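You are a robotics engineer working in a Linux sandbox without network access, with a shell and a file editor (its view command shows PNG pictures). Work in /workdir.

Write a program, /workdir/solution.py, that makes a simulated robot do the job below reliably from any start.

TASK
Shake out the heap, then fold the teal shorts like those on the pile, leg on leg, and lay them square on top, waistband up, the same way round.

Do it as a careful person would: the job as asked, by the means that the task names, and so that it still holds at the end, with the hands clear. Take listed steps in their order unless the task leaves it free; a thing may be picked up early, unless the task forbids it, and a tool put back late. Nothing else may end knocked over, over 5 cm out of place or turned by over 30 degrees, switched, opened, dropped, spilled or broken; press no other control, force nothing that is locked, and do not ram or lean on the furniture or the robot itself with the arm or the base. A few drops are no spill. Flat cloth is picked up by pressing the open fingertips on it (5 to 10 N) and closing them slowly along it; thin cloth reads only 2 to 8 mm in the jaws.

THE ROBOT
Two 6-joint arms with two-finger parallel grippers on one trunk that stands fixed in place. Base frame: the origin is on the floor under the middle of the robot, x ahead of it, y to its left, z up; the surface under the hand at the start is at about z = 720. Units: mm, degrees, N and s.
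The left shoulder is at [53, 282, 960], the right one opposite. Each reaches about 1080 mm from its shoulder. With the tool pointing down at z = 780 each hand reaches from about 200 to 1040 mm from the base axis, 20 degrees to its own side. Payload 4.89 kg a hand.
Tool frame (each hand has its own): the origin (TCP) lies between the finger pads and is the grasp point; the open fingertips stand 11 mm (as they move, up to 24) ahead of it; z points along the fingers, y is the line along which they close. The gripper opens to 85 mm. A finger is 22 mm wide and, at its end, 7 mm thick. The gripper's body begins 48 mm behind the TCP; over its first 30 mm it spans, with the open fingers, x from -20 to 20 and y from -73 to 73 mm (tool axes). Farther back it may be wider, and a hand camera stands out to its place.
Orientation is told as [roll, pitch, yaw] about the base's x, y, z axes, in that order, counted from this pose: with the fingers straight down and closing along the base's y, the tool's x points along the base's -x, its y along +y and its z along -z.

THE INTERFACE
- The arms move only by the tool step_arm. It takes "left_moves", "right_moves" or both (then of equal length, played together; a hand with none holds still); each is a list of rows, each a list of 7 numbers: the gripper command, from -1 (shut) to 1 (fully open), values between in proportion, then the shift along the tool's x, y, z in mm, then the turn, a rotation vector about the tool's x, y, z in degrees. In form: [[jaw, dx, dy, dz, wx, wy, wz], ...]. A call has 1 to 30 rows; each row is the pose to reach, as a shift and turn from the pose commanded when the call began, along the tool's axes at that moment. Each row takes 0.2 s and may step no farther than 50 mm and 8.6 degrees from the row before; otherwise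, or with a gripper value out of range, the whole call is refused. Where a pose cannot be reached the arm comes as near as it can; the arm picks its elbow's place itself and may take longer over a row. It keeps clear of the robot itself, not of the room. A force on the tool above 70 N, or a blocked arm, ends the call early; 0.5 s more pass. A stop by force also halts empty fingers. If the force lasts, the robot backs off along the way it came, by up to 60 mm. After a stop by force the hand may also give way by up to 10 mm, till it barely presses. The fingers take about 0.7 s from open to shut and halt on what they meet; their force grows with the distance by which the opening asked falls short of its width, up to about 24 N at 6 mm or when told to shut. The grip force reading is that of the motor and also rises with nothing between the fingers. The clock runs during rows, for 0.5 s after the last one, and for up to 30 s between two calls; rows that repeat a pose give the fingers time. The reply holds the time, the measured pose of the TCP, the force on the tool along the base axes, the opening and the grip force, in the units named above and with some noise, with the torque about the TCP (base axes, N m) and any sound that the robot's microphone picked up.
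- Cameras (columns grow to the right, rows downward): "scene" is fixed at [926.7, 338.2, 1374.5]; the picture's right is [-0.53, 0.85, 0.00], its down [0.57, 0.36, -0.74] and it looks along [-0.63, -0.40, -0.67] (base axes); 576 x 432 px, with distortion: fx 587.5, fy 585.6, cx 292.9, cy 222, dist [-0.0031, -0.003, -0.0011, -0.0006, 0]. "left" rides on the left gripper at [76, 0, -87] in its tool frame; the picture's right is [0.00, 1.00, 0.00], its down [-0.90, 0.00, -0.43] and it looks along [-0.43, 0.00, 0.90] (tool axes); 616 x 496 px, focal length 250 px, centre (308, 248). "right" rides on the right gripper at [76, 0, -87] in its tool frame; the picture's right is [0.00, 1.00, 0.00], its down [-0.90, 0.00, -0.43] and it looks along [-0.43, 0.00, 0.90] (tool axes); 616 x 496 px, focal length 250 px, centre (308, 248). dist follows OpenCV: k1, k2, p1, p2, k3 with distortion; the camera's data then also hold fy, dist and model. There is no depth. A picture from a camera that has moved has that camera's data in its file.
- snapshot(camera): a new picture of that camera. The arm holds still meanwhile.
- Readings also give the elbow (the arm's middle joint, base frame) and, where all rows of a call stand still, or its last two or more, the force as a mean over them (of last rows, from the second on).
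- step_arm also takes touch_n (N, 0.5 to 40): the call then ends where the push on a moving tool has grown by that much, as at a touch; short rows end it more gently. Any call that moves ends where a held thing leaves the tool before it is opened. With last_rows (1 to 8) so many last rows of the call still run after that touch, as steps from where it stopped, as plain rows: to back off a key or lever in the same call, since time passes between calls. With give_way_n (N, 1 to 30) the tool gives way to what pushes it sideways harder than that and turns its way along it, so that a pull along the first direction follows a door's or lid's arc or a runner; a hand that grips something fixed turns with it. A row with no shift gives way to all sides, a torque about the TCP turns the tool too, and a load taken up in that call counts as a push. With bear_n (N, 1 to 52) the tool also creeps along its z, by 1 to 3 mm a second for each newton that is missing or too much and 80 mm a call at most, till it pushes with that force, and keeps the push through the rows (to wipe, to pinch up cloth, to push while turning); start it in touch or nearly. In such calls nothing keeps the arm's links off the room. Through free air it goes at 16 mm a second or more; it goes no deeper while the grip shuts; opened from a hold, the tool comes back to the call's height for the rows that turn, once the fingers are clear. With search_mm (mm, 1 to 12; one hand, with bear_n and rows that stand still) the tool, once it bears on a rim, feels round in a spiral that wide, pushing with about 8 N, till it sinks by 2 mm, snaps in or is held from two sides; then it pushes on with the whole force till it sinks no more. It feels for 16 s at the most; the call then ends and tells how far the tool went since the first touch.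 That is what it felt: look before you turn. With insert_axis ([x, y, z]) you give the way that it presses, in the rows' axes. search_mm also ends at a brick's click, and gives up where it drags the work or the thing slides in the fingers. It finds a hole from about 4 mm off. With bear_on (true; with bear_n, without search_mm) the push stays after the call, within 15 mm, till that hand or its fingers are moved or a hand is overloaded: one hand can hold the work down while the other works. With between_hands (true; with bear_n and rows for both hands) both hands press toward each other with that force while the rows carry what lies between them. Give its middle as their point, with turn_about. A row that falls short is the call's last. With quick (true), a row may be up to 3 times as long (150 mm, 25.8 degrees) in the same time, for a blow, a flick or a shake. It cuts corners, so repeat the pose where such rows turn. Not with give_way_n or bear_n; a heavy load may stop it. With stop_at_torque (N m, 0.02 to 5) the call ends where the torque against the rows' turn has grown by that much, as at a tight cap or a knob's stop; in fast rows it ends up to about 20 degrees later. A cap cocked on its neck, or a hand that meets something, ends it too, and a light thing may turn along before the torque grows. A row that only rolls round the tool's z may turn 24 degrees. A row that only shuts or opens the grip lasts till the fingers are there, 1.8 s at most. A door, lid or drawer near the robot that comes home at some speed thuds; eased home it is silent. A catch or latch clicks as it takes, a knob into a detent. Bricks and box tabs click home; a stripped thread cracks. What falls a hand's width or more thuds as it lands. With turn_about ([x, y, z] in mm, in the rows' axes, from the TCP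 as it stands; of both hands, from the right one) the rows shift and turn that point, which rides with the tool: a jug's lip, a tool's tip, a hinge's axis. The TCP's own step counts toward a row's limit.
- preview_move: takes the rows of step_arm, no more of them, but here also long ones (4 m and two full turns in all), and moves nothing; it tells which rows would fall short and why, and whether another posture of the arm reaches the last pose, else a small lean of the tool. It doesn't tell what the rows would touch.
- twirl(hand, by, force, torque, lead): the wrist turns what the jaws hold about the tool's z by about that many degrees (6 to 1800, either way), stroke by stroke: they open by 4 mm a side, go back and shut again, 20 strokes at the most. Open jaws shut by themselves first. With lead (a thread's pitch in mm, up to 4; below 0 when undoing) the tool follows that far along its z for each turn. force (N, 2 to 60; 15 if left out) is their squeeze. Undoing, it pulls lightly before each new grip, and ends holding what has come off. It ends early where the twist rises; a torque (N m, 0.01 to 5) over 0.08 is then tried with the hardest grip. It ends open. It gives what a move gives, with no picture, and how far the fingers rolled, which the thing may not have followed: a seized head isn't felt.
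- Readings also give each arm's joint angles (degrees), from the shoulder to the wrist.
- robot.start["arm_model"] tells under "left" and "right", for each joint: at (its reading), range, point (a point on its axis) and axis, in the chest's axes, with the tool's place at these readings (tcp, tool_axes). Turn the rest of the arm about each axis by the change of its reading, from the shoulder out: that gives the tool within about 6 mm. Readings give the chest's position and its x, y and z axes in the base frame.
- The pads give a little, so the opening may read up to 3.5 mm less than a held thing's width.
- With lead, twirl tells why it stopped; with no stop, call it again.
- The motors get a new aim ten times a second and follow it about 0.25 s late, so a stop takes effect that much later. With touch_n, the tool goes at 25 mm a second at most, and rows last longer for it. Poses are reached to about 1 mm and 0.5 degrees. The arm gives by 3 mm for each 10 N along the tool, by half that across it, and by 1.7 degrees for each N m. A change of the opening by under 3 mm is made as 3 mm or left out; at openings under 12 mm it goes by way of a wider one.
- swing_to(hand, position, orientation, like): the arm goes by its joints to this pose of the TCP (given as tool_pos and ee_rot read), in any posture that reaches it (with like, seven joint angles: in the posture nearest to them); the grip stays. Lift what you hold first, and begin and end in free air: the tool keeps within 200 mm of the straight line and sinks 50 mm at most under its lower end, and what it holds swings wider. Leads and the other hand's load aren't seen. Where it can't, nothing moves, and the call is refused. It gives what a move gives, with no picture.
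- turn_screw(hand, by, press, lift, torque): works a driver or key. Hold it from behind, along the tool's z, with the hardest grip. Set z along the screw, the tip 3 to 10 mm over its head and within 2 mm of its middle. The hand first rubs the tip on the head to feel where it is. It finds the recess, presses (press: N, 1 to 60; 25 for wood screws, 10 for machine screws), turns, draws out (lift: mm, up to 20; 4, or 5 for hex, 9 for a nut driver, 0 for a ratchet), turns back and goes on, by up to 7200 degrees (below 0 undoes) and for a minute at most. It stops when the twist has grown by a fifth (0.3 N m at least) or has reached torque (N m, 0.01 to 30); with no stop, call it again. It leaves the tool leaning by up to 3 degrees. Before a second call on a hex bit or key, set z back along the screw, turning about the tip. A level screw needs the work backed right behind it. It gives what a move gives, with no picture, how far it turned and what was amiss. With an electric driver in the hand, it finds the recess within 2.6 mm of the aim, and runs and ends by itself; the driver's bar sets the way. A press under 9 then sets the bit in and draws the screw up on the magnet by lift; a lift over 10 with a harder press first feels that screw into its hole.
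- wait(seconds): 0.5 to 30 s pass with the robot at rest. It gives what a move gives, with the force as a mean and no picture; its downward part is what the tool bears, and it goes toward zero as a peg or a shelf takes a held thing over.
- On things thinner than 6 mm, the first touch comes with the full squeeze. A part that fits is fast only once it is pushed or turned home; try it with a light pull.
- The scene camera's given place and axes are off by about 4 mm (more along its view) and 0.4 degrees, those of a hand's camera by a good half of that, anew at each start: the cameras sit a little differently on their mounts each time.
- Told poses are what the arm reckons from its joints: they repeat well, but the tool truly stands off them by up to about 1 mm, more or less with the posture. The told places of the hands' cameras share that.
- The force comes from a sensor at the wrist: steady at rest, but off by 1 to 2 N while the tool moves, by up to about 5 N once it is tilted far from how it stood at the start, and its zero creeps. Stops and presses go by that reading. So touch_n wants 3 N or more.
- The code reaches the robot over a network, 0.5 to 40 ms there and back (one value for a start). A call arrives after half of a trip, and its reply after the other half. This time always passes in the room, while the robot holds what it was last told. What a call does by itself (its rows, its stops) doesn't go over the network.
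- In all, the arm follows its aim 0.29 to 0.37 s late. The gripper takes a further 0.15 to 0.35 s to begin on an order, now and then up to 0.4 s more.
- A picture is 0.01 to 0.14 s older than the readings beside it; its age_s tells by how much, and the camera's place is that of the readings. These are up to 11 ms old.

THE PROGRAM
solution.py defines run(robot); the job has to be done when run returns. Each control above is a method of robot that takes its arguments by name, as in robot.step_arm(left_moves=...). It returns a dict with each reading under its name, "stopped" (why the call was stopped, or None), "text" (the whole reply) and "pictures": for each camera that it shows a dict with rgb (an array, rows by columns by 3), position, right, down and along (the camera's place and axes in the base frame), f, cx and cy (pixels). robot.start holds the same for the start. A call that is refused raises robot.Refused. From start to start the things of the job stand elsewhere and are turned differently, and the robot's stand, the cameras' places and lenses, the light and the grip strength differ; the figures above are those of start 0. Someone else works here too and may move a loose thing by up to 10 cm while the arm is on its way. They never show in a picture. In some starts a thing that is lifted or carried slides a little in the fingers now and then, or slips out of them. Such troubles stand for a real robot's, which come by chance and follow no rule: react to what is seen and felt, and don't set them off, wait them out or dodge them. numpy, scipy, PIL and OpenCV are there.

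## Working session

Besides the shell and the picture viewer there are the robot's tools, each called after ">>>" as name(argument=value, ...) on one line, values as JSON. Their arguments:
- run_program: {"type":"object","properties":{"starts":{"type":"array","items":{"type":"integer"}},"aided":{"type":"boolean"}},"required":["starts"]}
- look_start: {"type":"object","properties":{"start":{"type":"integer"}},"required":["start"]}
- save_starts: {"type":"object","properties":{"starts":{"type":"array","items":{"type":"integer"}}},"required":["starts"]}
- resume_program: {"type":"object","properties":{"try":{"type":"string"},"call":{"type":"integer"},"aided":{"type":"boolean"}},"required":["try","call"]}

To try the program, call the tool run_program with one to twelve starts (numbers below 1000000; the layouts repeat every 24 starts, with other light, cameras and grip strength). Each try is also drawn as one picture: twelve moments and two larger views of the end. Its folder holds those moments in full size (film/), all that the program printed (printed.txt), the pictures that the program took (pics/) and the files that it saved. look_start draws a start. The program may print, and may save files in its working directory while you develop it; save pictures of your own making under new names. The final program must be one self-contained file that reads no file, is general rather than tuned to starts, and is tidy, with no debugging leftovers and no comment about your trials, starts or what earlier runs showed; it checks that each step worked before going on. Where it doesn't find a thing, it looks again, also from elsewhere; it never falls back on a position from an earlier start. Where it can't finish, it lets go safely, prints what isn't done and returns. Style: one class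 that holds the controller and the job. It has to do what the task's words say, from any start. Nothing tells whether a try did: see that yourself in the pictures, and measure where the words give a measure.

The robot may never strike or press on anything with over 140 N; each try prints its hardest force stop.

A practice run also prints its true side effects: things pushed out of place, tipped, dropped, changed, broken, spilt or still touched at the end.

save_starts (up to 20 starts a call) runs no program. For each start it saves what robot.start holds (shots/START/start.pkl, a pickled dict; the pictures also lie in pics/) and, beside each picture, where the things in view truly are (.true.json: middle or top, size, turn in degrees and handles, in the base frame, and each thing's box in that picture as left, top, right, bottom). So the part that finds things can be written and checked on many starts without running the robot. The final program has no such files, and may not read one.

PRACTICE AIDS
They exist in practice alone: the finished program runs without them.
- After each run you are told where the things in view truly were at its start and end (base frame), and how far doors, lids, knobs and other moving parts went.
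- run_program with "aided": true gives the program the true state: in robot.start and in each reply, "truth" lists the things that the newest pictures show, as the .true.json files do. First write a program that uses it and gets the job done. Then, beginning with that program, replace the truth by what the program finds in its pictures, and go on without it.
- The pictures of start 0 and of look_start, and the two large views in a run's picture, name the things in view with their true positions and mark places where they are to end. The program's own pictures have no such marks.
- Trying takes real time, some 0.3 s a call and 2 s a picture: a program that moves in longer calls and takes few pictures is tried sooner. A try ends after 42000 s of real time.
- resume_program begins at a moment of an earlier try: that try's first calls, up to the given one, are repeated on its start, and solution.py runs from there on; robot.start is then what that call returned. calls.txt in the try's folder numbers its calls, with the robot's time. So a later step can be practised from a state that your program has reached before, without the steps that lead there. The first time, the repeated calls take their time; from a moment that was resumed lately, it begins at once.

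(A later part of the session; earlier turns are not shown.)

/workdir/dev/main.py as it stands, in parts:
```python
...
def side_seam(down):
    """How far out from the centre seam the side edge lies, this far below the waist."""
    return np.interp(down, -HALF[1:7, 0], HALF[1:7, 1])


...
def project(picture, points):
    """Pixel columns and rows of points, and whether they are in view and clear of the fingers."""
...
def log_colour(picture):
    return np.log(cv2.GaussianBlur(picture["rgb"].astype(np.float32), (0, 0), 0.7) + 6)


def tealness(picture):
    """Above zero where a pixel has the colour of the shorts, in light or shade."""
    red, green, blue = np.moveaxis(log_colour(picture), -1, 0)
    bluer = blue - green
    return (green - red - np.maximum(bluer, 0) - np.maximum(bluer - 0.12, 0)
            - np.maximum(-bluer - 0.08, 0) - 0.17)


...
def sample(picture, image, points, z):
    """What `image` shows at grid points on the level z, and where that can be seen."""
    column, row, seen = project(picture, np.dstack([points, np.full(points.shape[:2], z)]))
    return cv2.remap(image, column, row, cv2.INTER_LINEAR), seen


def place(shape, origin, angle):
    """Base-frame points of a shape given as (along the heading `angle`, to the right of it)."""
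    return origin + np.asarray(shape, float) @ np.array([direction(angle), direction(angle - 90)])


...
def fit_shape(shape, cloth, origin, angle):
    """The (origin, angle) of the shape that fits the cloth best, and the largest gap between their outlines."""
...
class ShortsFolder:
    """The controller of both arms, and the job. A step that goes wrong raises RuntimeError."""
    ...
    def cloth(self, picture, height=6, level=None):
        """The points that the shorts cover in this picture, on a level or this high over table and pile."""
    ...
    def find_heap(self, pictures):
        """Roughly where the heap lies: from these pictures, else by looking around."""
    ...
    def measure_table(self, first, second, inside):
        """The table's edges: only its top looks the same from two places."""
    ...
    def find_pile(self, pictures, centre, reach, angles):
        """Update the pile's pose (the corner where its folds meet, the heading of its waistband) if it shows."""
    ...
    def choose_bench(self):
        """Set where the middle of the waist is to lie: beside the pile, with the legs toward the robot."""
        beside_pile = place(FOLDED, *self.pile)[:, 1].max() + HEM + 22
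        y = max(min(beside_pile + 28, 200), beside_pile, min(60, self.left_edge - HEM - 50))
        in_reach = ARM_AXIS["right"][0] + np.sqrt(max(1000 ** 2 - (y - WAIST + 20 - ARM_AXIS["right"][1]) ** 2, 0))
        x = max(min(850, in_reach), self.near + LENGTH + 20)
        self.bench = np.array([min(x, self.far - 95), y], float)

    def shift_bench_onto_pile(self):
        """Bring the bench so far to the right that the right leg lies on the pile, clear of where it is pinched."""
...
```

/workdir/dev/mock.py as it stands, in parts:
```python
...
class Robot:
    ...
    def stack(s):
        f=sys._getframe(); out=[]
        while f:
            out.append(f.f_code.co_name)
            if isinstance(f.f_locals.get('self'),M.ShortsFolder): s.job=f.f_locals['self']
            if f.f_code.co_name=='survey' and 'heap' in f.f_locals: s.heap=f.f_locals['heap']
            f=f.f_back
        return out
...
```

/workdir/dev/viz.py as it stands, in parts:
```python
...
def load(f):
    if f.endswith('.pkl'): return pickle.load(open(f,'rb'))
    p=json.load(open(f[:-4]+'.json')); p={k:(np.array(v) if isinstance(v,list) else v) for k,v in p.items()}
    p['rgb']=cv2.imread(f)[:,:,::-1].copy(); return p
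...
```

```bash
cd /workdir; sed -n 420,860p dev/main.py
```

```text
        """A pose beside the work area and out of the other camera's way."""
        y = self.bench[1] + 420 if hand == "left" else self.bench[1] - 520
        return np.array([480.0, y, TABLE_Z + 400]), 0.0, OPEN

    def let_go(self):
        """Put down on the bench whatever the hands still hold, and take them out of the way."""
        holders = [hand for hand in HANDS if self.holds(hand)]
        spots = {hand: self.bench + (-LENGTH / 2, SIDE[hand] * 110) for hand in holders}
        ways_out = [{hand: (self.position[hand] + (x, SIDE[hand] * y, z), self.lifted_axes(hand, z),
                            0.0 if hand in holders else 50.0) for hand in HANDS}
                    for x, y, z in ((0, 0, 120), (120, 0, 80), (60, 80, 80), (-80, 0, 80))]
        steps = (
            lambda: self.move(self.first_possible(ways_out), step=25),
            lambda: self.travel({hand: [(at(spots[hand], TABLE_Z + height), 0.0) for height in (450, 450, 120)]
                                 if hand in holders else self.rest(hand) for hand in HANDS}),
            lambda: self.release(HANDS, OPEN),
            lambda: self.travel({hand: self.rest(hand) for hand in HANDS}))
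        for step in steps:
            try:
                step()
            except self.troubles as trouble:
                print("While letting go:", trouble)

    # ------------------------------------------------------------------ seeing

    def look(self, goals, *cameras):
        """Move, come to rest and take a picture with each of these hands."""
        self.travel({hand: path + path[-1:] for hand, path in self.waypoints(goals).items()})
        return [self.robot.snapshot(camera=hand)["pictures"][hand] for hand in cameras]

    @staticmethod
    def viewpoint(hand, target, distance, yaw=0.0):
        """A pose that has `target` in the middle of the camera's clear field, as nearly from above as may be."""
        toward = heading(target - ARM_AXIS[hand])
        for lean in range(0, 50, 3):
            axes = tool(yaw, lean, toward)
            sight = axes @ np.array([-0.08, 0.0, 1.0])
            position = at(target, TABLE_Z) - distance * sight - axes @ CAMERA_IN_TOOL
            if np.hypot(*span(hand, position, axes)) < 770:
                break
        return position, axes, OPEN

    def cloth(self, picture, height=6, level=None):
        """The points that the shorts cover in this picture, on a level or this high over table and pile."""
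        points = grid(self.bench - (200, 0), 700, 2)
        on_pile = np.minimum(3 * cv2.blur(fill(place(FOLDED, *self.pile), points) * 1.0, (31, 31)), 1)
        heights = level or TABLE_Z + height + (PILE_Z - TABLE_Z) * on_pile
        score, seen = sample(picture, tealness(picture), points, heights)
        on_table = ((points[..., 0] > self.near - 30) & (points[..., 0] < self.far + 30)
                    & (points[..., 1] < self.left_edge + 30))
        cloth = points[binary_fill_holes(largest((score > 0) & seen & on_table))]
        if len(cloth) < 2000:
            raise RuntimeError("the shorts are out of sight")
        return cloth

    def look_at_bench(self, offset=0.0, distance=640):
        """The left camera's picture of the bench, while the right one checks on the pile."""
        middle = self.bench - (LENGTH / 2 + 50, offset)
        pile = np.minimum(self.pile_centre(), (np.inf, middle[1] - 330))
        views = {"left": self.viewpoint("left", middle, distance), "right": self.viewpoint("right", pile, 500)}
        left, right = self.look(views, *HANDS)
        self.find_pile([right], self.pile_centre(), 400, self.pile[1] + np.arange(-30, 31, 10))
        return left

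    def find_heap(self, pictures):
        """Roughly where the heap lies: from these pictures, else by looking around."""
        points = grid((620, 0), 560, 8)

        def spot(shots):
            for name, picture in shots.items():
                column, row, seen = project(picture, np.dstack([points, np.full(points.shape[:2], TABLE_Z + 45)]))
                teal = cv2.remap(tealness(picture), column, row, cv2.INTER_LINEAR, borderValue=-1) > 0
                patch = largest(teal & (points[..., 0] > 250) & (seen | (name == "scene")))
                if patch.sum() * 64 > 12000:
                    return points[patch].mean(0)

        heap = spot(pictures)
        for x in (520, 760):
            if heap is None:
                views = {hand: self.viewpoint(hand, np.array([x, SIDE[hand] * 300]), 600) for hand in HANDS}
                heap = spot(dict(zip(HANDS, self.look(views, *HANDS))))
        if heap is None:
            raise RuntimeError("the teal shorts were not found")
        return heap

    def measure_table(self, first, second, inside):
        """The table's edges: only its top looks the same from two places."""
        points = grid((700, inside[1] + 300), 700, 4)
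        slopes, usable = [], points[..., 1] > inside[1] + 100
        for picture in (first, second):
            shade, seen = sample(picture, log_colour(picture).mean(-1), points, TABLE_Z)
            slope = np.stack(np.gradient(cv2.GaussianBlur(shade, (0, 0), 0.9)), -1)
            slopes.append(slope / (np.linalg.norm(slope, axis=-1, keepdims=True) + 0.003))
            usable &= seen
        same = (slopes[0] * slopes[1] - 0.23 * (slopes[0] ** 2 + slopes[1] ** 2)).sum(-1) * usable - 0.001
        xs, ys = points[:, 0, 0], points[0, :, 1]
        middle = np.searchsorted(xs, inside[0])
        along = np.cumsum(same[:, ys < inside[1] + 380].sum(1))
        near, far = np.argmin(along[:middle]), middle + np.argmax(along[middle:])
        left = np.argmax(np.cumsum(same[near:far].sum(0)))
        self.near, self.far, self.left_edge = max(xs[near] + 5, SHELF_X), xs[far] - 5, ys[left] - 12
        return self.far - self.near > LENGTH + 100 and self.left_edge > inside[1] + 150

    def fit_pile(self, pictures, centre, reach, angles, cell):
        """The best (match, corner, heading) of a folded pair's outline on the grey in the pictures."""
        points = grid(centre, reach, cell)
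        votes, views = np.zeros((2, *points.shape[:2]), np.float32)
        for picture in pictures:
            colour, seen = sample(picture, log_colour(picture), points, PILE_Z)
            teal = sample(picture, tealness(picture), points, PILE_Z)[0] > -0.03
            seen &= cv2.dilate(teal.astype(np.uint8), np.ones((5, 5), np.uint8)) == 0
            warmth, light = colour[..., 0] - colour[..., 2], colour[..., 1]
            if seen.any():
                wood = np.percentile(warmth[seen], 80)
                grey = np.minimum((wood - 0.42 - warmth) / 0.15, (light - np.median(light[seen]) + 0.35) / 0.2)
                votes += np.clip(grey, -1, 1) * seen
                views += seen
        votes /= np.maximum(views, 1)
        window, best = grid((0, 0), 240, cell), (-1.0, None, None)
        for angle in angles:
            corner = -place([(130, 145)], 0, angle)[0]
            inner = fill(place(FOLDED, corner, angle), window).astype(np.uint8)
            rim = cv2.distanceTransform(1 - inner, cv2.DIST_L2, 3) * cell < 25
            body = cv2.distanceTransform(inner, cv2.DIST_L2, 3) * cell > 25
            weights = np.where(inner, np.where(body, 0.3, 1.0), -1.0 * rim).astype(np.float32)
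            match = cv2.matchTemplate(votes, weights / abs(weights).sum(), cv2.TM_CCORR)
            row, column = np.unravel_index(np.argmax(match), match.shape)
            if match[row, column] > best[0]:
                best = float(match[row, column]), points[row, column] + 240 + corner, float(angle)
        return best

    def find_pile(self, pictures, centre, reach, angles):
        """Update the pile's pose (the corner where its folds meet, the heading of its waistband) if it shows."""
        _, corner, angle = self.fit_pile(pictures, centre, reach, angles, 8)
        centre = place([(130, 145)], corner, angle)[0]
        match, corner, angle = self.fit_pile(pictures, centre, 260, angle + np.arange(-6, 6.1, 1), 2)
        if match > 0.6:
            self.pile = corner, wrap(angle)
        return match > 0.6

    def pile_centre(self):
        return place([(130, 145)], *self.pile)[0]

    def gap_to_pile(self, xy):
        """How far a point lies outside the pile's outline; below zero within it."""
        return -cv2.pointPolygonTest(place(FOLDED, *self.pile).astype(np.float32), tuple(map(float, xy)), True)

    def finger_room(self, xy, yaw, gap):
        """How far open fingers at this place keep from the pile's edge, be they on the pile or beside it."""
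        fingers = place(list(product((-12, 12), (-gap / 2 - 12, gap / 2 + 12))), xy, yaw)
        gaps = [self.gap_to_pile(corner) for corner in fingers]
        return max(min(gaps), -max(gaps))

    def level(self, xy, radius=0.0):
        """The height of the pile if it comes within this radius of a point, else that of the table."""
        return PILE_Z if self.gap_to_pile(xy) < radius else TABLE_Z

    def survey(self):
        """Find the heap, the table and the pile, and choose where to lay the shorts flat."""
        heap = self.find_heap(self.robot.start["pictures"])
        for shift in (0, -110, 110):
            lefts, rights = zip(*(self.look(
                {"left": self.viewpoint("left", np.array([x + shift, heap[1] + 350 + y]), 620, -90),
                 "right": self.viewpoint("right", np.array([x + shift - 120, heap[1] - 420 + y]), 600)}, *HANDS)
                for x, y in ((540, 0), (680, 110))))
            if self.measure_table(*lefts, heap) and self.find_pile(rights, heap - (130, 330), 560, range(0, 360, 10)):
                self.choose_bench()
                return heap
        raise RuntimeError("the table or the pile was not found")

    def choose_bench(self):
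        """Set where the middle of the waist is to lie: beside the pile, with the legs toward the robot."""
        beside_pile = place(FOLDED, *self.pile)[:, 1].max() + HEM + 22
        y = max(min(beside_pile + 28, 200), beside_pile, min(60, self.left_edge - HEM - 50))
        in_reach = ARM_AXIS["right"][0] + np.sqrt(max(1000 ** 2 - (y - WAIST + 20 - ARM_AXIS["right"][1]) ** 2, 0))
        x = max(min(850, in_reach), self.near + LENGTH + 20)
        self.bench = np.array([min(x, self.far - 95), y], float)

    def shift_bench_onto_pile(self):
        """Bring the bench so far to the right that the right leg lies on the pile, clear of where it is pinched."""
        def room(bench):
            return min(35, *(self.finger_room(bench + (15 - down, -out), 90, 70) for down, out in GRIPS))

        edge = place(FOLDED, *self.pile)[:, 1].max()
        benches = [np.array([min(x, self.far - 95), edge + out]) for out, x in product((110, 90), (850, 825, 875, 800))
                   if x >= self.near + LENGTH + 20]
        self.bench = max(benches, key=room, default=self.bench)

    # ------------------------------------------------------------------ shaking out

    def pick_up(self, hand, spot):
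        """Take hold of the top of the heap, with as few layers as may be."""
        for _ in range(3):
            goals = {hand: self.viewpoint(hand, spot, 520), OTHER[hand]: self.rest(OTHER[hand])}
            cloth = self.cloth(*self.look(goals, hand), 40)
            moved = np.linalg.norm(cloth.mean(0) - spot)
            spot = cloth[np.argmin(np.linalg.norm(cloth - cloth.mean(0), axis=1))]
            if moved < 80:
                break
        level = self.level(spot, 55)
        above = at(spot, level + 170), 0.0
        for height in (82, 58, None):
            self.move({hand: [(*above, OPEN), (at(spot, level + (height or 70)), 0.0, OPEN if height else 60.0)]})
            if height:
                self.set_gap([hand], 0.0)
            else:
                self.move({hand: (at(spot, level + 10), 0.0)}, touch_n=4)
                self.play({hand: [(self.position[hand], self.axes[hand], gap) for gap in (60.0, 60.0, 0.0)]}, bear_n=6)
            if self.holds(hand):
                self.move({hand: above})
            if self.holds(hand):
                return
        raise RuntimeError("the heap could not be picked up")

    def shake_and_trail(self, hand, shift):
        """Shake the shorts from one hand and trail them over the table, so that their lowest tip lies farthest."""
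        x, side = min(self.bench[0] - 140, self.far - 280) + shift, SIDE[hand]
        sideways = np.sqrt(950 ** 2 - (x - ARM_AXIS[hand][0]) ** 2)
        first = min(side * max(side * self.bench[1] - 400, 420 - sideways), self.left_edge - 60)
        last = min(first + side * 740, self.left_edge - 100)
        yaw = yaw_of(self.axes[hand])
        top = (x - 60, first + side * 200, TABLE_Z + 830)
        self.move({hand: [(self.position[hand] + 250 * UP, yaw), (top, 0.0)], OTHER[hand]: self.rest(OTHER[hand])})
        self.shake([hand], 4)
        self.move({hand: [((x, first, TABLE_Z + 700), 0.0)] * 3 + [((x, last, TABLE_Z + 190), 0.0)]})

    def far_tip(self, holder):
        """The tip of the trailed shorts that lies farthest from the holder, and the heading it points to."""
        hand, held = OTHER[holder], self.position[holder][:2]
        view = self.viewpoint(hand, held - (0, SIDE[holder] * 480), 480)
        cloth = self.cloth(*self.look({hand: view}, hand), 10)
        away = np.linalg.norm(cloth - held, axis=1) * (SIDE[holder] * (held[1] - cloth[:, 1]) > 0)
        return tip_near(cloth, cloth[np.argmax(away)])

    def pinch_tips(self, tips):
        """Pinch the corners given as (tip, the heading it points to) for each hand."""
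        spots = {}
        for hand, (tip, angle) in tips.items():
            yaw = wrap(angle - SIDE[hand] * 90)
            yaw = yaw if abs(yaw) < 115 else wrap(yaw + 180)
            spots[hand] = self.grip_at(hand, [tip - inset * direction(angle) for inset in (10, 22, 35)],
                                       yaw + np.array([0, 20, -20, 40, -40]))
        self.pinch(spots, 50.0)

    def take_hold(self, hand, spot, cloth):
        """Take spread cloth by an end if that can be done, else the heap at `spot` by its top."""
        if cloth is not None and np.ptp(cloth[:, 1]) > 450:
            self.travel({OTHER[hand]: self.rest(OTHER[hand])})
            with suppress(RuntimeError):
                return self.pinch_tips({hand: tip_near(cloth, extreme(cloth, -SIDE[hand] * 120))})
        if hand == "left" and spot[1] < self.bench[1] - 260:
            self.pick_up("right", spot)
            self.let_go()
            spot = self.bench - (LENGTH / 2, 110)
        self.pick_up(hand, spot)

    def shake_out(self, spot, cloth=None):
        """Shake the shorts out from corner to corner, and lay them down by the two that lie farthest apart."""
        self.choose_bench()
        holder = "left" if self.bench[1] > -50 else "right"
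        self.take_hold(holder, spot, cloth)
        for shift in (0, 0, -60, 0, 40):
            self.shake_and_trail(holder, shift)
            tip = self.far_tip(holder)
            self.check_hold([holder])
            if np.linalg.norm(at(tip[0], TABLE_Z) - self.position[holder]) > 560:
                try:
                    self.pinch_tips({OTHER[holder]: tip})
                except RuntimeError:
                    self.check_hold([holder])
                    continue
                return self.lay_by_ends(570, tangled=True)
            self.move({OTHER[holder]: self.rest(OTHER[holder]), holder: (self.position[holder] - 110 * UP, 0.0)})
            self.release([holder], OPEN)
            self.pinch_tips({holder: tip})
        raise RuntimeError("the shorts did not come untangled")

    @staticmethod
    def held(y, yaw, stages):
        """Poses of both shut hands either side of y, for stages of (x, way apart, fingertip height, reach)."""
        return {hand: [(*fingertips_at(hand, at((x, y + SIDE[hand] * apart / 2), TABLE_Z + height),
                                       -SIDE[hand] * yaw, level=False, reach=reach), 0.0)
                       for x, apart, height, reach in stages] for hand in HANDS}

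    def carry(self, goals, step=47.0):
        self.move(goals, step)
        self.check_hold(goals)

    def swing_down(self, y, yaw, width, hang, turn, end):
        """Shake the shorts between both hands and lay them down, the hands going out to x = turn and back to x = end.

        The cloth swings like a pendulum. The hands go out for half a swing and then drop, so that
        its lower edge lands while it points outward and is not tucked under.
        """
        out = np.sign(turn - end)
        hover = turn - out * 210
        self.carry(self.held(y, yaw, [(hover, width - 90 * (yaw == 0), 620, BRISK)]))
        self.shake(HANDS)
        self.carry(self.held(y, yaw, [(hover, width, hang + 75, BRISK)] * 5))
        stages = [(turn - out * back, width, hang + rise, BRISK)
                  for back, rise in ((140, 68), (70, 61), (0, 55), (70, -35), (140, -125))]
        stages += list(np.linspace(stages[-1], (end, width, 34, REACH), 8)[1:])
        self.play(self.tracks(self.held(y, yaw, stages), 145, 25), quick=True)
        self.check_hold(HANDS)
        self.release(HANDS)

    def lay_by_ends(self, width, tangled):
        """Shake the shorts by the two corners in hand and lay them down with these toward the robot."""
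        y = self.bench[1] + np.clip(self.left_edge - self.bench[1] - 350, 0, 25)
        end = max(self.near + 45, 355 if y < 280 else 325)
        self.carry({hand: (self.position[hand] + 100 * UP, self.lifted_axes(hand, 100)) for hand in HANDS})
        if tangled:
            self.carry(self.held(y, 0, [(end + 150, 300, 716, REACH)]))
            self.shake(HANDS, 3, (100, 0, -105))
        self.swing_down(y, 0, width, 450 if tangled else 425, min(end + 450, self.far - 110), end)

    @staticmethod
    def ends(cloth):
        """The corners of the cloth that lie nearest to the robot on either side."""
        return {hand: extreme(cloth, SIDE[hand] * 125) for hand in HANDS}

    def legs_apart(self, cloth):
        """Whether the shorts lie with both legs toward the robot: alike on both sides, the crotch between them."""
        left, right = self.ends(cloth).values()
        points = local(cloth, (left + right) / 2, heading(left - right) - 90)
        seam = points[abs(points[:, 1]) < 25, 0]
        mirrored = cKDTree(points).query(points * (1, -1), distance_upper_bound=25)[0] < 25
        return len(seam) > 0 and seam.min() > 70 and np.ptp(seam) > 200 and mirrored.mean() > 0.84

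    def lies_across(self, cloth):
        """Whether the shorts lie spread between a leg's corner and the opposite end of the waist."""
        left, right = self.ends(cloth).values()
        return np.linalg.norm(left - right) > 540 and np.ptp(cloth[:, 0]) > 380

    def take_both_legs(self, cloth):
        """Lay the shorts down anew by both legs. If one end was the waist, the other leg lies beyond that end."""
        self.choose_bench()
        corners, across = self.ends(cloth), not self.legs_apart(cloth)
        if across:
            far = extreme(cloth, 0)
            corners[min(HANDS, key=lambda hand: np.linalg.norm(corners[hand] - far))] = far
        self.pinch_tips({hand: tip_near(cloth, corner) for hand, corner in corners.items()})
        self.lay_by_ends(min(np.linalg.norm(corners["left"] - corners["right"]), 570), across)

    # ------------------------------------------------------------------ laying flat

    @staticmethod
    def find_waist(cloth):
        """The heading from the legs to the waist and the waist's two ends, if it lies open on the far side."""
        angle = 0.0
        for _ in range(3):
            left, right = extreme(cloth, angle + 40), extreme(cloth, angle - 40)
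            angle = heading(left - right) - 90
        up, across = local(cloth, (left + right) / 2, angle).T
        band = (up > -60) & (up < -25) & (abs(across) < WAIST - 25)
        beyond = (up > 15) | ((up > -35) & (abs(across) > WAIST + 22))
        crotch = max(up[abs(across - out) < 2].min(initial=0) for out in range(-40, 41, 4))
        fits = abs(np.linalg.norm(left - right) - 2 * WAIST) < 35 and abs(angle) < 50 and crotch < 45 - CROTCH
        if fits and band.sum() * 4 > 0.9 * 35 * 2 * (WAIST - 25) and beyond.sum() * 4 < 400:
            return angle, {"left": left, "right": right}

    def lay_by_waist(self, angle, corners):
        """Lift the shorts by both ends of the waistband, shake them and lay them flat on the bench."""
        self.pinch({hand: self.grip_at(hand, place([(-9, SIDE[hand] * 17)], corners[hand], angle),
                                       angle - SIDE[hand] * np.array([90, 70, 50, 30])) for hand in HANDS}, 50.0)
        width = np.linalg.norm(corners["left"] - corners["right"]) - 36
        x, y = (corners["left"] + corners["right"]) / 2
        self.carry(self.held(y, 90, [(x - 70, width, 200, REACH)]))
        self.choose_bench()
        if self.bench[1] > self.last_foldable:
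            self.shift_bench_onto_pile()
        self.swing_down(self.bench[1], 90, width, 460, self.bench[0] - 460, self.bench[0] - 5)

    # ------------------------------------------------------------------ folding

    def fold_path(self, hand, source, target, angle, down, skew=0, lean=0, swing=0, lead=0):
        """The spot to pinch, and the arc that takes a corner of the left side onto its mate.

        `down` is 1 at the waist and -1 at the hem. The hand is turned by `skew`; it leans outward by
        `lean` at first and by `swing` more on the way, so that one arm passes under the other. The
        arc's second pose lies `lead` degrees along it.
        """
        along, inside = 24 - skew * 0.2, 2 + skew * 0.12
        turn = -down * skew
        start = place([(-down * along, inside)], source, angle)[0]
        end = place([(-down * (along - 3), -inside)], target, angle)[0] + (35 - 6 * down) * direction(angle + 90 - turn)
        first, last = at(start, self.level(start)), at(end, self.level(end, 40))
        path = []
        for phase in (0, *np.linspace(np.radians(lead), np.pi, 10)):
            height = 18 + 0.27 * np.linalg.norm(end - start) * np.sin(phase)
            tip = first + (last - first) * (1 - np.cos(phase)) / 2 + height * UP
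            least = lean * (1 if down > 0 else 1 - phase / np.pi) + swing * np.sin(phase)
            pose = fingertips_at(hand, tip, angle + turn * np.cos(phase), int(least), level=phase == 0)
            path.append((*pose, 46.0))
        return start, path

    def fold_plans(self, cloth, angle):
        """Ways to fold: the waist's hand, the spot that each hand pinches, and the waypoints of both.

        The hands get ready (waypoints 0, 1), one pinches the hem and leads (2, 3), the other pinches
        the waist (4), and they go over together. The right hand comes in low, from its own side.
        """
        waist = extreme(cloth, angle + 40), extreme(cloth, angle - 40), angle, 1
        hem = extreme(cloth, angle + 140), extreme(cloth, angle - 140), angle, -1
        styles = (0, 0, 30), (0, 15, 30), (30, 15, 30), (55, 25, 25), (0, 0, 0)
        for lead, style, far in product((0, 45, 65), styles, HANDS):
            near = OTHER[far]
            spots, paths = {}, {}
            spots[far], paths[far] = self.fold_path(far, *waist, lean=24)
            spots[near], paths[near] = self.fold_path(near, *hem, *style, lead)
            if any(path[0][1][2, 2] > -np.cos(np.radians(34)) for path in paths.values()):
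                continue
            waiting = *fingertips_at(far, at(spots[far], TABLE_Z + 260), angle, 24, level=False), 46.0
            position, axes, gap = paths[near][0]
            above = position + 55 * UP, axes, gap
            entry = above if near == "left" else ((position[0], self.bench[1] - 400, TABLE_Z + 180), angle, gap)
            yield far, spots, {far: [waiting] * 4 + paths[far][1:],
                               near: [entry, above, *paths[near][:2], *paths[near][1:]]}

    def plan_fold(self, cloth, angle):
        """The first way to fold that the arms can follow, if possible with room between them; else None."""
        for margin in (8, 0):
            for plan in self.fold_plans(cloth, angle):
                if self.can(plan[2], margin):
                    return plan

    def fold_leg_on_leg(self, cloth, angle):
        """Fold the left half onto the right one."""
        plan = self.plan_fold(cloth, angle)
        if plan is None:
            self.last_foldable = max(self.bench[1] - 20, 200)
            raise RuntimeError("the arms can't reach the left side of the shorts")
        far, spots, paths = plan
        near = OTHER[far]
        self.move({hand: path[:2] for hand, path in paths.items()})
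        self.pinch({near: (spots[near], paths[near][2][1])}, 46.0)
        self.carry({near: paths[near][3][:2]})
        self.pinch({far: (spots[far], paths[far][4][1])}, 46.0)
        self.carry({hand: [pose[:2] for pose in path[5:]] for hand, path in paths.items()})
        self.release(HANDS)
```

```bash
cd /workdir; sed -n 860,1013p dev/main.py; cat dev/wid.py; cat dev/chk.py; cat dev/mk.sh; cat dev/ed.py; ls runs | tail -30
```

```text
    @staticmethod
    def turned_edge(picture, origin, angle):
        """How far below the waist the upper leg's side edge lies turned back, by the ridge it makes; else None."""
        downs, insets = np.meshgrid(np.arange(20, LENGTH, 2), np.arange(-20, 131, 2), indexing="ij")
        strip = place(np.dstack([-downs, side_seam(downs) - insets]), origin, angle)
        shade, teal = (sample(picture, image, strip, TABLE_Z + 10)[0]
                       for image in (log_colour(picture)[..., 1], tealness(picture)))
        shade = cv2.GaussianBlur(shade, (0, 0), sigmaX=0.8, sigmaY=4)
        ridge = np.maximum(*(cv2.morphologyEx(shade, kind, np.ones((1, 9), np.uint8))
                             for kind in (cv2.MORPH_BLACKHAT, cv2.MORPH_TOPHAT)))
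        ridge *= cv2.erode((teal > 0).astype(np.uint8), np.ones((1, 21), np.uint8))
        for down in (240, 135):
            if np.median(ridge[abs(downs[:, 0] - down) < 45].max(1)) > 0.08:
                return down

    def smooth_edge(self, origin, angle, down):
        """Stroke the upper leg's side edge outward while the left hand steadies the centre fold."""
        def pose(hand, out, height):
            spot = place([(-down, out)], origin, angle)[0]
            tip = at(spot, self.level(spot, 55) + height)
            axes = fingertips_at(hand, tip, angle - SIDE[hand] * 90, 15)[1]
            return tip - 11 * axes[:, 2], axes, OPEN

        steady, edge = 25, side_seam(down)
        first, height = max(edge - 95, steady + 108), 15 if down > 200 else 17
        self.move({"left": [pose("left", steady, level) for level in (90, 25, 8)],
                   "right": [pose("right", first, level) for level in (90, 30, height + 3)]})
        self.move({"right": [pose("right", out, height) for out in (first + 15, edge + 8)]}, touch_n=8)
        for hand in ("right", "left"):
            slacken = 25 * direction(angle - SIDE[hand] * 90)
            self.move({hand: (self.position[hand] + at(slacken, 55),)})

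    # ------------------------------------------------------------------ onto the pile

    def pile_path(self, pitch):
        """The hands' waypoints that draw the hanging shorts onto the pile, waistband on top, and then draw back."""
        corner, angle = self.pile
        paths = {}
        for hand, (down, out) in zip(HANDS, GRIPS):
            path = [fingertips_at(hand, at(place([(293 - down + ahead, out)], corner, angle)[0], PILE_Z + height),
                                  angle - SIDE[hand] * 90, level=False, pitch=pitch * part)
                    for ahead, height, part in ((300, 286, 0), (175, 156, 0.4), (60, 56, 1), (0, 21, 1))]
            position, axes = path[-1]
            aside = min(pitch, 45) if hand == "left" else 0
            back = position - 30 * axes[:, 2] + (0, aside, 25 - aside / 2)
            paths[hand] = path + [(back, axes), (back + (min(5 * pitch, 130), 2 * aside, 60), axes)]
        return paths

    def lay_on_pile(self, origin, angle):
        """Lift the shorts along the cross fold, so that both ends hang down, and draw them onto the pile."""
        spots = dict(zip(HANDS, place(GRIPS * (-1, 1), origin, angle)))
        self.pinch({hand: self.grip_at(hand, [spot], [angle - SIDE[hand] * 90], 70.0)
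                    for hand, spot in spots.items()}, 70.0)
        self.move({hand: fingertips_at(hand, at(spot, PILE_Z + 300), angle - SIDE[hand] * 90, level=False)
                   for hand, spot in spots.items()})
        known, hover = self.pile, {hand: path[0] for hand, path in self.pile_path(0).items()}
        self.carry(hover, 30)
        self.find_pile(self.look(hover, *HANDS), self.pile_centre(), 400, known[1] + np.arange(-30, 31, 10))
        if np.linalg.norm(self.pile_centre() - place([(130, 145)], *known)[0]) < 15:
            self.pile = known
        paths = self.first_possible(self.pile_path(pitch) for pitch in (0, 15, 25, 35, 45, 55))
        self.carry({hand: path[:-2] for hand, path in paths.items()}, 40)
        self.set_gap(HANDS, 40.0)
        self.move({hand: path[-2:] for hand, path in paths.items()})
        self.travel({hand: self.rest(hand) for hand in HANDS})
        with suppress(RuntimeError):
            self.pat_down()

    def pat_down(self):
        """Press the corners flat, where the fingers have left their marks."""
        for xy in place([(245, 30), (248, 160), (188, 283), (20, 245), (20, 25)], *self.pile):
            axes = leaning("right", at(xy, PILE_Z + 130), self.pile[1])
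            high, low, pressed = ((at(xy, PILE_Z + height) - 17 * axes[:, 2], axes, 18.0) for height in (110, 55, 8))
            if self.can({"right": [high, low, pressed]}):
                self.move({"right": [high, low]})
                self.move({"right": pressed}, touch_n=6)
                self.move({"right": high})

    def lies_neatly(self):
        """Whether the shorts on the pile match the pairs under them in their edges, size and outline."""
        view = self.viewpoint("right", self.pile_centre(), 500)
        picture, = self.look({"left": self.rest("left"), "right": view}, "right")
        cloth = self.cloth(picture, level=PILE_Z + 10)
        points = local(cloth, *self.pile)
        low, high = (points.min(0), points.max(0)) - FOLDED_EDGES
        tolerance = 17 if len(self.steps) < MOST_STEPS / 2 else 22
        return fit_shape(FOLDED, cloth, *self.pile)[2] < 40 and np.abs([low, high, high - low]).max() < tolerance

    # ------------------------------------------------------------------ the job

    def run_of(self, name):
        """How many times in a row this step has just been taken."""
        return len(list(takewhile(name.__eq__, reversed(self.steps))))

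    def choose_step(self):
        """Look how the shorts lie; returns the name of the step that brings them further, and its arguments."""
        last = self.steps[-1]
        halved = last in ("fold_leg_on_leg", "smooth_edge", "lay_on_pile")
        picture = self.look_at_bench(HEM / 2, 520) if halved else self.look_at_bench()
        try:
            cloth = self.cloth(picture)
        except RuntimeError:
            return "shake_out", self.find_heap({})
        if halved:
            origin, angle, gap = fit_shape(HALF, cloth, self.bench, 0.0)
            if gap < 35:
                down = self.turned_edge(picture, origin, angle) if self.run_of("smooth_edge") < 3 else None
                return ("smooth_edge", origin, angle, down) if down else ("lay_on_pile", origin, angle)
        nearly_flat = True
        if last in ("lay_by_waist", "fold_leg_on_leg"):
            _, angle, gap = fit_shape(FLAT, cloth, self.bench, 0.0)
            nearly_flat = gap < 55
            if gap < min(28 + 4 * self.steps.count("lay_by_waist"), 40) and self.run_of("fold_leg_on_leg") < 2:
                return "fold_leg_on_leg", cloth, angle
        if self.steps[::-1].index("shake_out") < 8:
            legs_apart = self.legs_apart(cloth)
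            waist = self.find_waist(cloth) if nearly_flat and (legs_apart or last == "lay_by_waist") else None
            if waist and self.run_of("lay_by_waist") < 3:
                return "lay_by_waist", *waist
            if (legs_apart and self.run_of("take_both_legs") < 2) or (last == "shake_out" and self.lies_across(cloth)):
                return "take_both_legs", cloth
        return "shake_out", cloth.mean(0), cloth if self.run_of("shake_out") < 3 else None

    def work(self):
        """Take step after step, with a look in between, until the shorts lie neatly on the pile."""
        try:
            step = "shake_out", self.survey()
        except self.troubles as trouble:
            print("Not done: the shorts are neither shaken out nor folded, as", trouble)
            return
        for steps_left in range(MOST_STEPS, 0, -1):
            try:
                name, *arguments = step or self.choose_step()
                step = None
                self.steps.append(name)
                getattr(self, name)(*arguments)
                if name == "lay_on_pile":
                    if self.lies_neatly():
                        print("Done: the shorts lie folded on the pile.")
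                        return
                    if steps_left < 8:
                        print("Not done: the shorts are on the pile, but not neatly.")
                        return
                    print("Trying again: the shorts do not lie neatly on the pile")
                    step = "shake_out", self.pile_centre()
            except self.troubles as trouble:
                print("Trying again:", trouble)
                self.let_go()
        print("Not done: the shorts are not folded and not on the pile.")


def run(robot):
    ShortsFolder(robot).work()
import sys,glob,json,re,cv2,numpy as np; sys.path.insert(0,'/workdir/dev')
import main as M
from scipy.ndimage import binary_fill_holes
def pic(f):
    j=json.load(open(f[:-4]+'.json')); p={k:(np.array(v,float) if isinstance(v,list) else v) for k,v in j.items()}
    p['rgb']=cv2.imread(f)[:,:,::-1].copy(); return p
num=lambda f:int(f.split('/')[-1].split('_')[0])
class R: start={h+k:v for h in M.HANDS for k,v in (('_tool_pos',[0,0,0]),('_ee_rot',[0,0,0]),('_width',85))}; Refused=KeyError
rows=[]
for d in sys.argv[1:]:
    fs=sorted(glob.glob(d+'/pics/*.png'),key=num); job=M.ShortsFolder(R)
    ps=[pic(f) for f in fs if 'scene' not in f]; fs=[f for f in fs if 'scene' not in f]
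    rights=[ps[3],ps[5]]; job.bench=np.array([830.,100]); heap=job.find_heap({'scene':pic(d+'/pics/000_scene.png'),'left':ps[0] if 'left' in fs[0] else ps[1]})
    job.measure_table(ps[2],ps[4],heap); job.find_pile(rights,heap-(130,330),560,range(0,360,10)); job.choose_bench()
    if job.bench[1]>275: job.shift_bench_onto_pile()
    for i in range(6,len(fs)-4):
        # bench pair, hover pair, result
        if 'left' in fs[i] and num(fs[i+1])==num(fs[i])+1 and 'left' in fs[i+2] and num(fs[i+3])==num(fs[i+2])+1 and ps[i+2]['position'][2]<1190 and abs(ps[i+2]['right'][1])<0.5:
            job.find_pile([ps[i+1]],job.pile_centre(),400,job.pile[1]+np.arange(-30,31,10))
            c=job.cloth(ps[i]); o,a,g=M.fit_shape(M.HALF,c,job.bench,0.); P=M.local(c,o,a)
            up=P[P[:,0]>-270]; leg=P[P[:,0]<-380]
            fold=[P[abs(P[:,0]+u)<25,1].min() for u in (30,140,250)]
            try: c2=job.cloth(ps[i+4],level=M.PILE_Z+10)
            except RuntimeError: continue
            Q=M.local(c2,*job.pile); lo,hi=(Q.min(0),Q.max(0))-M.FOLDED_EDGES; g2=M.fit_shape(M.FOLDED,c2,*job.pile)[2]
            notch=Q[Q[:,1]>240,0].max()-196
            print(d[5:],'half: fold',np.round(fold),'hem out %.0f'%leg[:,1].max(),'W %.0f'%(leg[:,1].max()-up[:,1].min()),'top %.0f bottom %.0f'%(P[:,0].max(),P[P[:,1]>200,0].min()),'| low',lo.round(),'high',hi.round(),'size',(hi-lo).round(),'gap %.0f notch %.0f'%(g2,notch))
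            rows.append([int(d[5:8]),*fold,leg[:,1].max(),P[:,0].max(),P[P[:,1]>200,0].min(),*lo,*hi,notch])
np.save('/tmp/wid.npy',rows)
import sys,glob,json,cv2,numpy as np; sys.path.insert(0,'/workdir/dev')
import main as M
from scipy.ndimage import binary_fill_holes
# chk.py cols rundir:x,y,yaw ...   last picture of a run against the pile's true box
def pic(f):
    j=json.load(open(f[:-4]+'.json')); p={k:(np.array(v,float) if isinstance(v,list) else v) for k,v in j.items()}
    p['rgb']=cv2.imread(f)[:,:,::-1].copy(); return p
cols=int(sys.argv[1]); ims=[]; res=0.9
for a in sys.argv[2:]:
    d,t=a.split(':'); x,y,yaw=map(float,t.split(',')); d=glob.glob('runs/'+d)[0]
    p=pic(max(glob.glob(d+'/pics/*right.png'),key=lambda f:int(f.split('/')[-1].split('_')[0]))); go=np.array([x,y]); ga=yaw+90
    pts=M.grid(go,350,1.5); sc,seen=M.sample(p,M.tealness(p),pts,761.)
    P=M.local(pts[binary_fill_holes(M.largest((sc>0)&seen))],go,ga); half=np.array([139,158.5])
    lo,hi=P.min(0)+3+half,P.max(0)-3-half
    print(d[5:],'edges vs true box: fold %+.0f left %+.0f waist %+.0f hem %+.0f'%(-lo[0],-lo[1],hi[0],hi[1]),' size %+.0f x %+.0f'%tuple(hi-lo))
    us=np.arange(185,-185,-res); vs=np.arange(-200,200,res); Q=M.place(np.stack(np.meshgrid(us,vs,indexing='ij'),-1),go,ga)
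    c,r,_=M.project(p,np.dstack([Q,np.full(Q.shape[:2],761)])); im=cv2.remap(p['rgb'],c,r,cv2.INTER_CUBIC)[:,:,::-1].copy()
    F=M.place(M.FOLDED-(136,151),np.zeros(2),-1)*(1,-1)
    for S,col in ((F,(0,0,255)),(half*[(-1,-1),(1,-1),(1,1),(-1,1)],(0,255,0))):
        cv2.polylines(im,[np.round(np.c_[(S[:,1]+200)/res,(185-S[:,0])/res]).astype(np.int32)],True,col,1)
    cv2.putText(im,d[5:],(3,14),0,0.5,(255,255,255),1); ims.append(im)
while len(ims)%cols: ims.append(np.zeros_like(ims[0]))
cv2.imwrite('/workdir/pics/m.png',np.vstack([np.hstack(ims[i:i+cols]) for i in range(0,len(ims),cols)]))
#!/bin/bash
cd /workdir; cp dev/main.py solution.py
(for k in "0 1 2 3 4 5 6 7 8 9 10 11" "12 13 14 15 16 17 18 19 20 21 22 23"; do python3 dev/mock.py $k > "/tmp/mock_${k%% *}.txt" 2>&1 & done; wait); cat /tmp/mock_{0,12}.txt | cut -c1-250 | uniq -c
s=open('/workdir/dev/main.py').read()
def rep(a,b,n=1):
    global s
    assert s.count(a)==n,(a,s.count(a)); s=s.replace(a,b)
def between(a,b,new):
    global s
    i=s.index(a); j=s.index(b,i); s=s[:i]+new+s[j:]
def save(): open('/workdir/dev/main.py','w').write(s)
056_start206
056_start207
056_start208
056_start209
056_start210
056_start211
057_start212
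057_start213
057_start214
057_start215
057_start216
057_start217
057_start218
057_start219
057_start220
057_start221
057_start222
057_start223
058_start224
058_start225
058_start226
058_start227
058_start228
058_start229
058_start230
058_start231
058_start232
058_start233
058_start234
058_start235
```

```bash
cd /workdir; for d in runs/05[678]*; do echo $d $(ls $d/pics 2>/dev/null | wc -l); done; python3 dev/wid.py runs/058* runs/056* 2>&1 | tail -40
```

```text
runs/056_start200 0
runs/056_start201 0
runs/056_start202 0
runs/056_start203 0
runs/056_start204 0
runs/056_start205 0
runs/056_start206 0
runs/056_start207 0
runs/056_start208 0
runs/056_start209 0
runs/056_start210 0
runs/056_start211 0
runs/057_start212 0
runs/057_start213 0
runs/057_start214 0
runs/057_start215 0
runs/057_start216 0
runs/057_start217 0
runs/057_start218 0
runs/057_start219 0
runs/057_start220 0
runs/057_start221 0
runs/057_start222 0
runs/057_start223 0
runs/058_start224 44
runs/058_start225 44
runs/058_start226 54
runs/058_start227 42
runs/058_start228 38
runs/058_start229 62
runs/058_start230 70
runs/058_start231 46
runs/058_start232 92
runs/058_start233 42
runs/058_start234 78
runs/058_start235 164
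058_start224 half: fold [3. 1. 5.] hem out 312 W 311 top 16 bottom -478 | low [-7. -0.] high [ -6. -16.] size [  0. -16.] gap 12 notch 9
058_start225 half: fold [ 1. -1.  4.] hem out 310 W 312 top 18 bottom -477 | low [-3. -2.] high [ 1. -9.] size [ 4. -7.] gap 11 notch 10
058_start226 half: fold [-4. -4.  2.] hem out 296 W 301 top 6 bottom -472 | low [-3.  9.] high [-4. 11.] size [-1.  3.] gap 22 notch -2
058_start227 half: fold [-2.  0.  4.] hem out 314 W 316 top 13 bottom -473 | low [-2.  1.] high [-1.  4.] size [1. 2.] gap 12 notch -1
058_start228 half: fold [1. 0. 6.] hem out 313 W 313 top 24 bottom -473 | low [-5.  1.] high [  5. -11.] size [ 10. -12.] gap 26 notch 13
058_start229 half: fold [2. 2. 3.] hem out 303 W 303 top 6 bottom -473 | low [ 2. -0.] high [-5. -8.] size [-7. -8.] gap 11 notch 14
058_start230 half: fold [ 2. -5. -4.] hem out 322 W 328 top 10 bottom -469 | low [-0.  8.] high [-2. 16.] size [-2.  8.] gap 16 notch 3
058_start231 half: fold [ 0. -0.  2.] hem out 316 W 319 top 11 bottom -474 | low [-0. -8.] high [ 4. -6.] size [5. 2.] gap 15 notch 10
058_start232 half: fold [-3.  1.  7.] hem out 305 W 308 top 6 bottom -478 | low [ 0. -0.] high [-11. -19.] size [-11. -18.] gap 16 notch 16
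058_start232 half: fold [2. 2. 5.] hem out 310 W 310 top 9 bottom -472 | low [3. 0.] high [ 2. -8.] size [-1. -8.] gap 12 notch 14
058_start233 half: fold [ 0. -7. -5.] hem out 308 W 314 top 8 bottom -476 | low [-1.  5.] high [-1. -3.] size [ 0. -8.] gap 19 notch 14
058_start234 half: fold [ 4. -4. -6.] hem out 296 W 303 top -4 bottom -462 | low [ 4. -8.] high [ -4. -16.] size [-8. -8.] gap 15 notch 5
058_start235 half: fold [6. 0. 4.] hem out 317 W 316 top 7 bottom -469 | low [-6.  6.] high [-4.  7.] size [2. 1.] gap 16 notch 1
Traceback (most recent call last):
  File "/workdir/dev/wid.py", line 13, in <module>
    rights=[ps[3],ps[5]]; job.bench=np.array([830.,100]); heap=job.find_heap({'scene':pic(d+'/pics/000_scene.png'),'left':ps[0] if 'left' in fs[0] else ps[1]})
            ~~^^^
IndexError: list index out of range
```

```bash
cd /workdir; cat > dev/rid.py <<'EOF'
import sys,glob,json,re,cv2,numpy as np; sys.path.insert(0,'/workdir/dev')
import main as M, pickle
def pic(f):
    j=json.load(open(f[:-4]+'.json')); p={k:(np.array(v,float) if isinstance(v,list) else v) for k,v in j.items()}
    p['rgb']=cv2.imread(f)[:,:,::-1].copy(); return p
num=lambda f:int(f.split('/')[-1].split('_')[0])
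class R: start={h+k:v for h in M.HANDS for k,v in (('_tool_pos',[0,0,0]),('_ee_rot',[0,0,0]),('_width',85))}; Refused=KeyError
out=[]
for d in sys.argv[1:]:
    fs=sorted(glob.glob(d+'/pics/*.png'),key=num); job=M.ShortsFolder(R)
    ps=[pic(f) for f in fs if 'scene' not in f]; fs=[f for f in fs if 'scene' not in f]
    rights=[ps[3],ps[5]]; job.bench=np.array([830.,100]); heap=job.find_heap({'scene':pic(d+'/pics/000_scene.png'),'left':ps[0] if 'left' in fs[0] else ps[1]})
    job.measure_table(ps[2],ps[4],heap); job.find_pile(rights,heap-(130,330),560,range(0,360,10)); job.choose_bench()
    if job.bench[1]>275: job.shift_bench_onto_pile()
    for i in range(6,len(fs)):
        if 'left' in fs[i] and i+1<len(fs) and num(fs[i+1])==num(fs[i])+1:
            try: c=job.cloth(ps[i])
            except RuntimeError: continue
            o,a,g=M.fit_shape(M.HALF,c,job.bench,0.)
            if g<35: out.append(dict(kind='half',name=d[5:]+' '+str(num(fs[i])),pic=ps[i],o=o,a=a,pile=job.pile,bench=job.bench)); continue
            o,a,g=M.fit_shape(M.FLAT,c,job.bench,0.)
            if g<90: out.append(dict(kind='flat',name=d[5:]+' '+str(num(fs[i])),pic=ps[i],o=o,a=a,g=g,pile=job.pile,bench=job.bench))
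    out.append(dict(kind='final',name=d[5:],pic=ps[-1],pile=job.pile,bench=job.bench))
pickle.dump(out,open('/workdir/dev/rid.pkl','wb')); print(len(out))
EOF
python3 dev/rid.py runs/058*
cat > dev/rid2.py <<'EOF'
import sys,cv2,numpy as np,pickle; sys.path.insert(0,'/workdir/dev')
import main as M
out=pickle.load(open('/workdir/dev/rid.pkl','rb')); ims=[]
for e in out:
    if e['kind']!='half': continue
    picture,origin,angle=e['pic'],e['o'],e['a']
    downs, insets = np.meshgrid(np.arange(20, M.LENGTH, 2), np.arange(-20, 131, 2), indexing="ij")
    strip = M.place(np.dstack([-downs, M.side_seam(downs) - insets]), origin, angle)
    shade, teal = (M.sample(picture, image, strip, M.TABLE_Z + 10)[0] for image in (M.log_colour(picture)[..., 1], M.tealness(picture)))
    shade = cv2.GaussianBlur(shade, (0, 0), sigmaX=0.8, sigmaY=4)
    ridge = np.maximum(*(cv2.morphologyEx(shade, kind, np.ones((1, 9), np.uint8)) for kind in (cv2.MORPH_BLACKHAT, cv2.MORPH_TOPHAT)))
    ridge *= cv2.erode((teal > 0).astype(np.uint8), np.ones((1, 21), np.uint8))
    s=''
    for down in (135,240,340):
        r=ridge[abs(downs[:,0]-down)<45]; s+=' | %d: %.3f inset %3.0f'%(down,np.median(r.max(1)),np.median(insets[0][r.argmax(1)]))
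    print(e['name'].ljust(20),s)
    us=np.arange(40,-500,-2.2); vs=np.arange(-40,350,2.2); Q=M.place(np.stack(np.meshgrid(us,vs,indexing='ij'),-1),origin,angle)
    c,r,_=M.project(picture,np.dstack([Q,np.full(Q.shape[:2],730)])); im=cv2.remap(picture['rgb'],c,r,cv2.INTER_CUBIC)[:,:,::-1].copy()
    cv2.putText(im,e['name'][9:],(3,14),0,0.45,(255,255,255),1); ims.append(im)
cols=9
while len(ims)%cols: ims.append(np.zeros_like(ims[0]))
cv2.imwrite('/workdir/pics/m.png',np.vstack([np.hstack(ims[i:i+cols]) for i in range(0,len(ims),cols)]))
EOF
python3 dev/rid2.py
```

```text
61
058_start224 208      | 135: 0.055 inset  28 | 240: 0.073 inset  28 | 340: 0.058 inset  20
058_start225 208      | 135: 0.030 inset  28 | 240: 0.012 inset  32 | 340: 0.107 inset  16
058_start226 273      | 135: 0.213 inset  80 | 240: 0.169 inset  30 | 340: 0.242 inset  22
058_start226 286      | 135: 0.040 inset  48 | 240: 0.027 inset  14 | 340: 0.111 inset  26
058_start227 202      | 135: 0.022 inset  22 | 240: 0.027 inset  22 | 340: 0.016 inset  22
058_start228 159      | 135: 0.037 inset  30 | 240: 0.051 inset  28 | 340: 0.149 inset  12
058_start229 307      | 135: 0.153 inset  76 | 240: 0.172 inset  94 | 340: 0.180 inset  90
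058_start229 320      | 135: 0.023 inset  36 | 240: 0.015 inset 128 | 340: 0.016 inset  64
058_start230 312      | 135: 0.100 inset  70 | 240: 0.124 inset 114 | 340: 0.104 inset  96
058_start230 325      | 135: 0.082 inset  34 | 240: 0.108 inset  70 | 340: 0.199 inset  84
058_start230 339      | 135: 0.049 inset  22 | 240: 0.114 inset  18 | 340: 0.082 inset  26
058_start230 353      | 135: 0.037 inset  22 | 240: 0.102 inset  18 | 340: 0.090 inset  46
058_start231 190      | 135: 0.090 inset  24 | 240: 0.069 inset  30 | 340: 0.040 inset  22
058_start231 204      | 135: 0.016 inset  20 | 240: 0.025 inset  24 | 340: 0.016 inset  24
058_start232 265      | 135: 0.018 inset  24 | 240: 0.017 inset  34 | 340: 0.031 inset  30
058_start232 582      | 135: 0.179 inset  72 | 240: 0.124 inset  40 | 340: 0.122 inset  38
058_start232 595      | 135: 0.019 inset  24 | 240: 0.015 inset  74 | 340: 0.009 inset  68
058_start233 158      | 135: 0.066 inset  20 | 240: 0.092 inset  18 | 340: 0.126 inset  16
058_start233 173      | 135: 0.054 inset  18 | 240: 0.011 inset  78 | 340: 0.029 inset  14
058_start234 373      | 135: 0.064 inset  43 | 240: 0.106 inset  70 | 340: 0.112 inset 118
058_start234 387      | 135: 0.073 inset  40 | 240: 0.120 inset  66 | 340: 0.111 inset 124
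058_start234 400      | 135: 0.069 inset  38 | 240: 0.122 inset  60 | 340: 0.158 inset 130
058_start234 414      | 135: 0.069 inset  36 | 240: 0.130 inset  64 | 340: 0.115 inset 126
058_start235 1026     | 135: 0.033 inset  56 | 240: 0.108 inset  24 | 340: 0.045 inset  14
058_start235 1039     | 135: 0.022 inset  56 | 240: 0.016 inset 100 | 340: 0.031 inset  22
```

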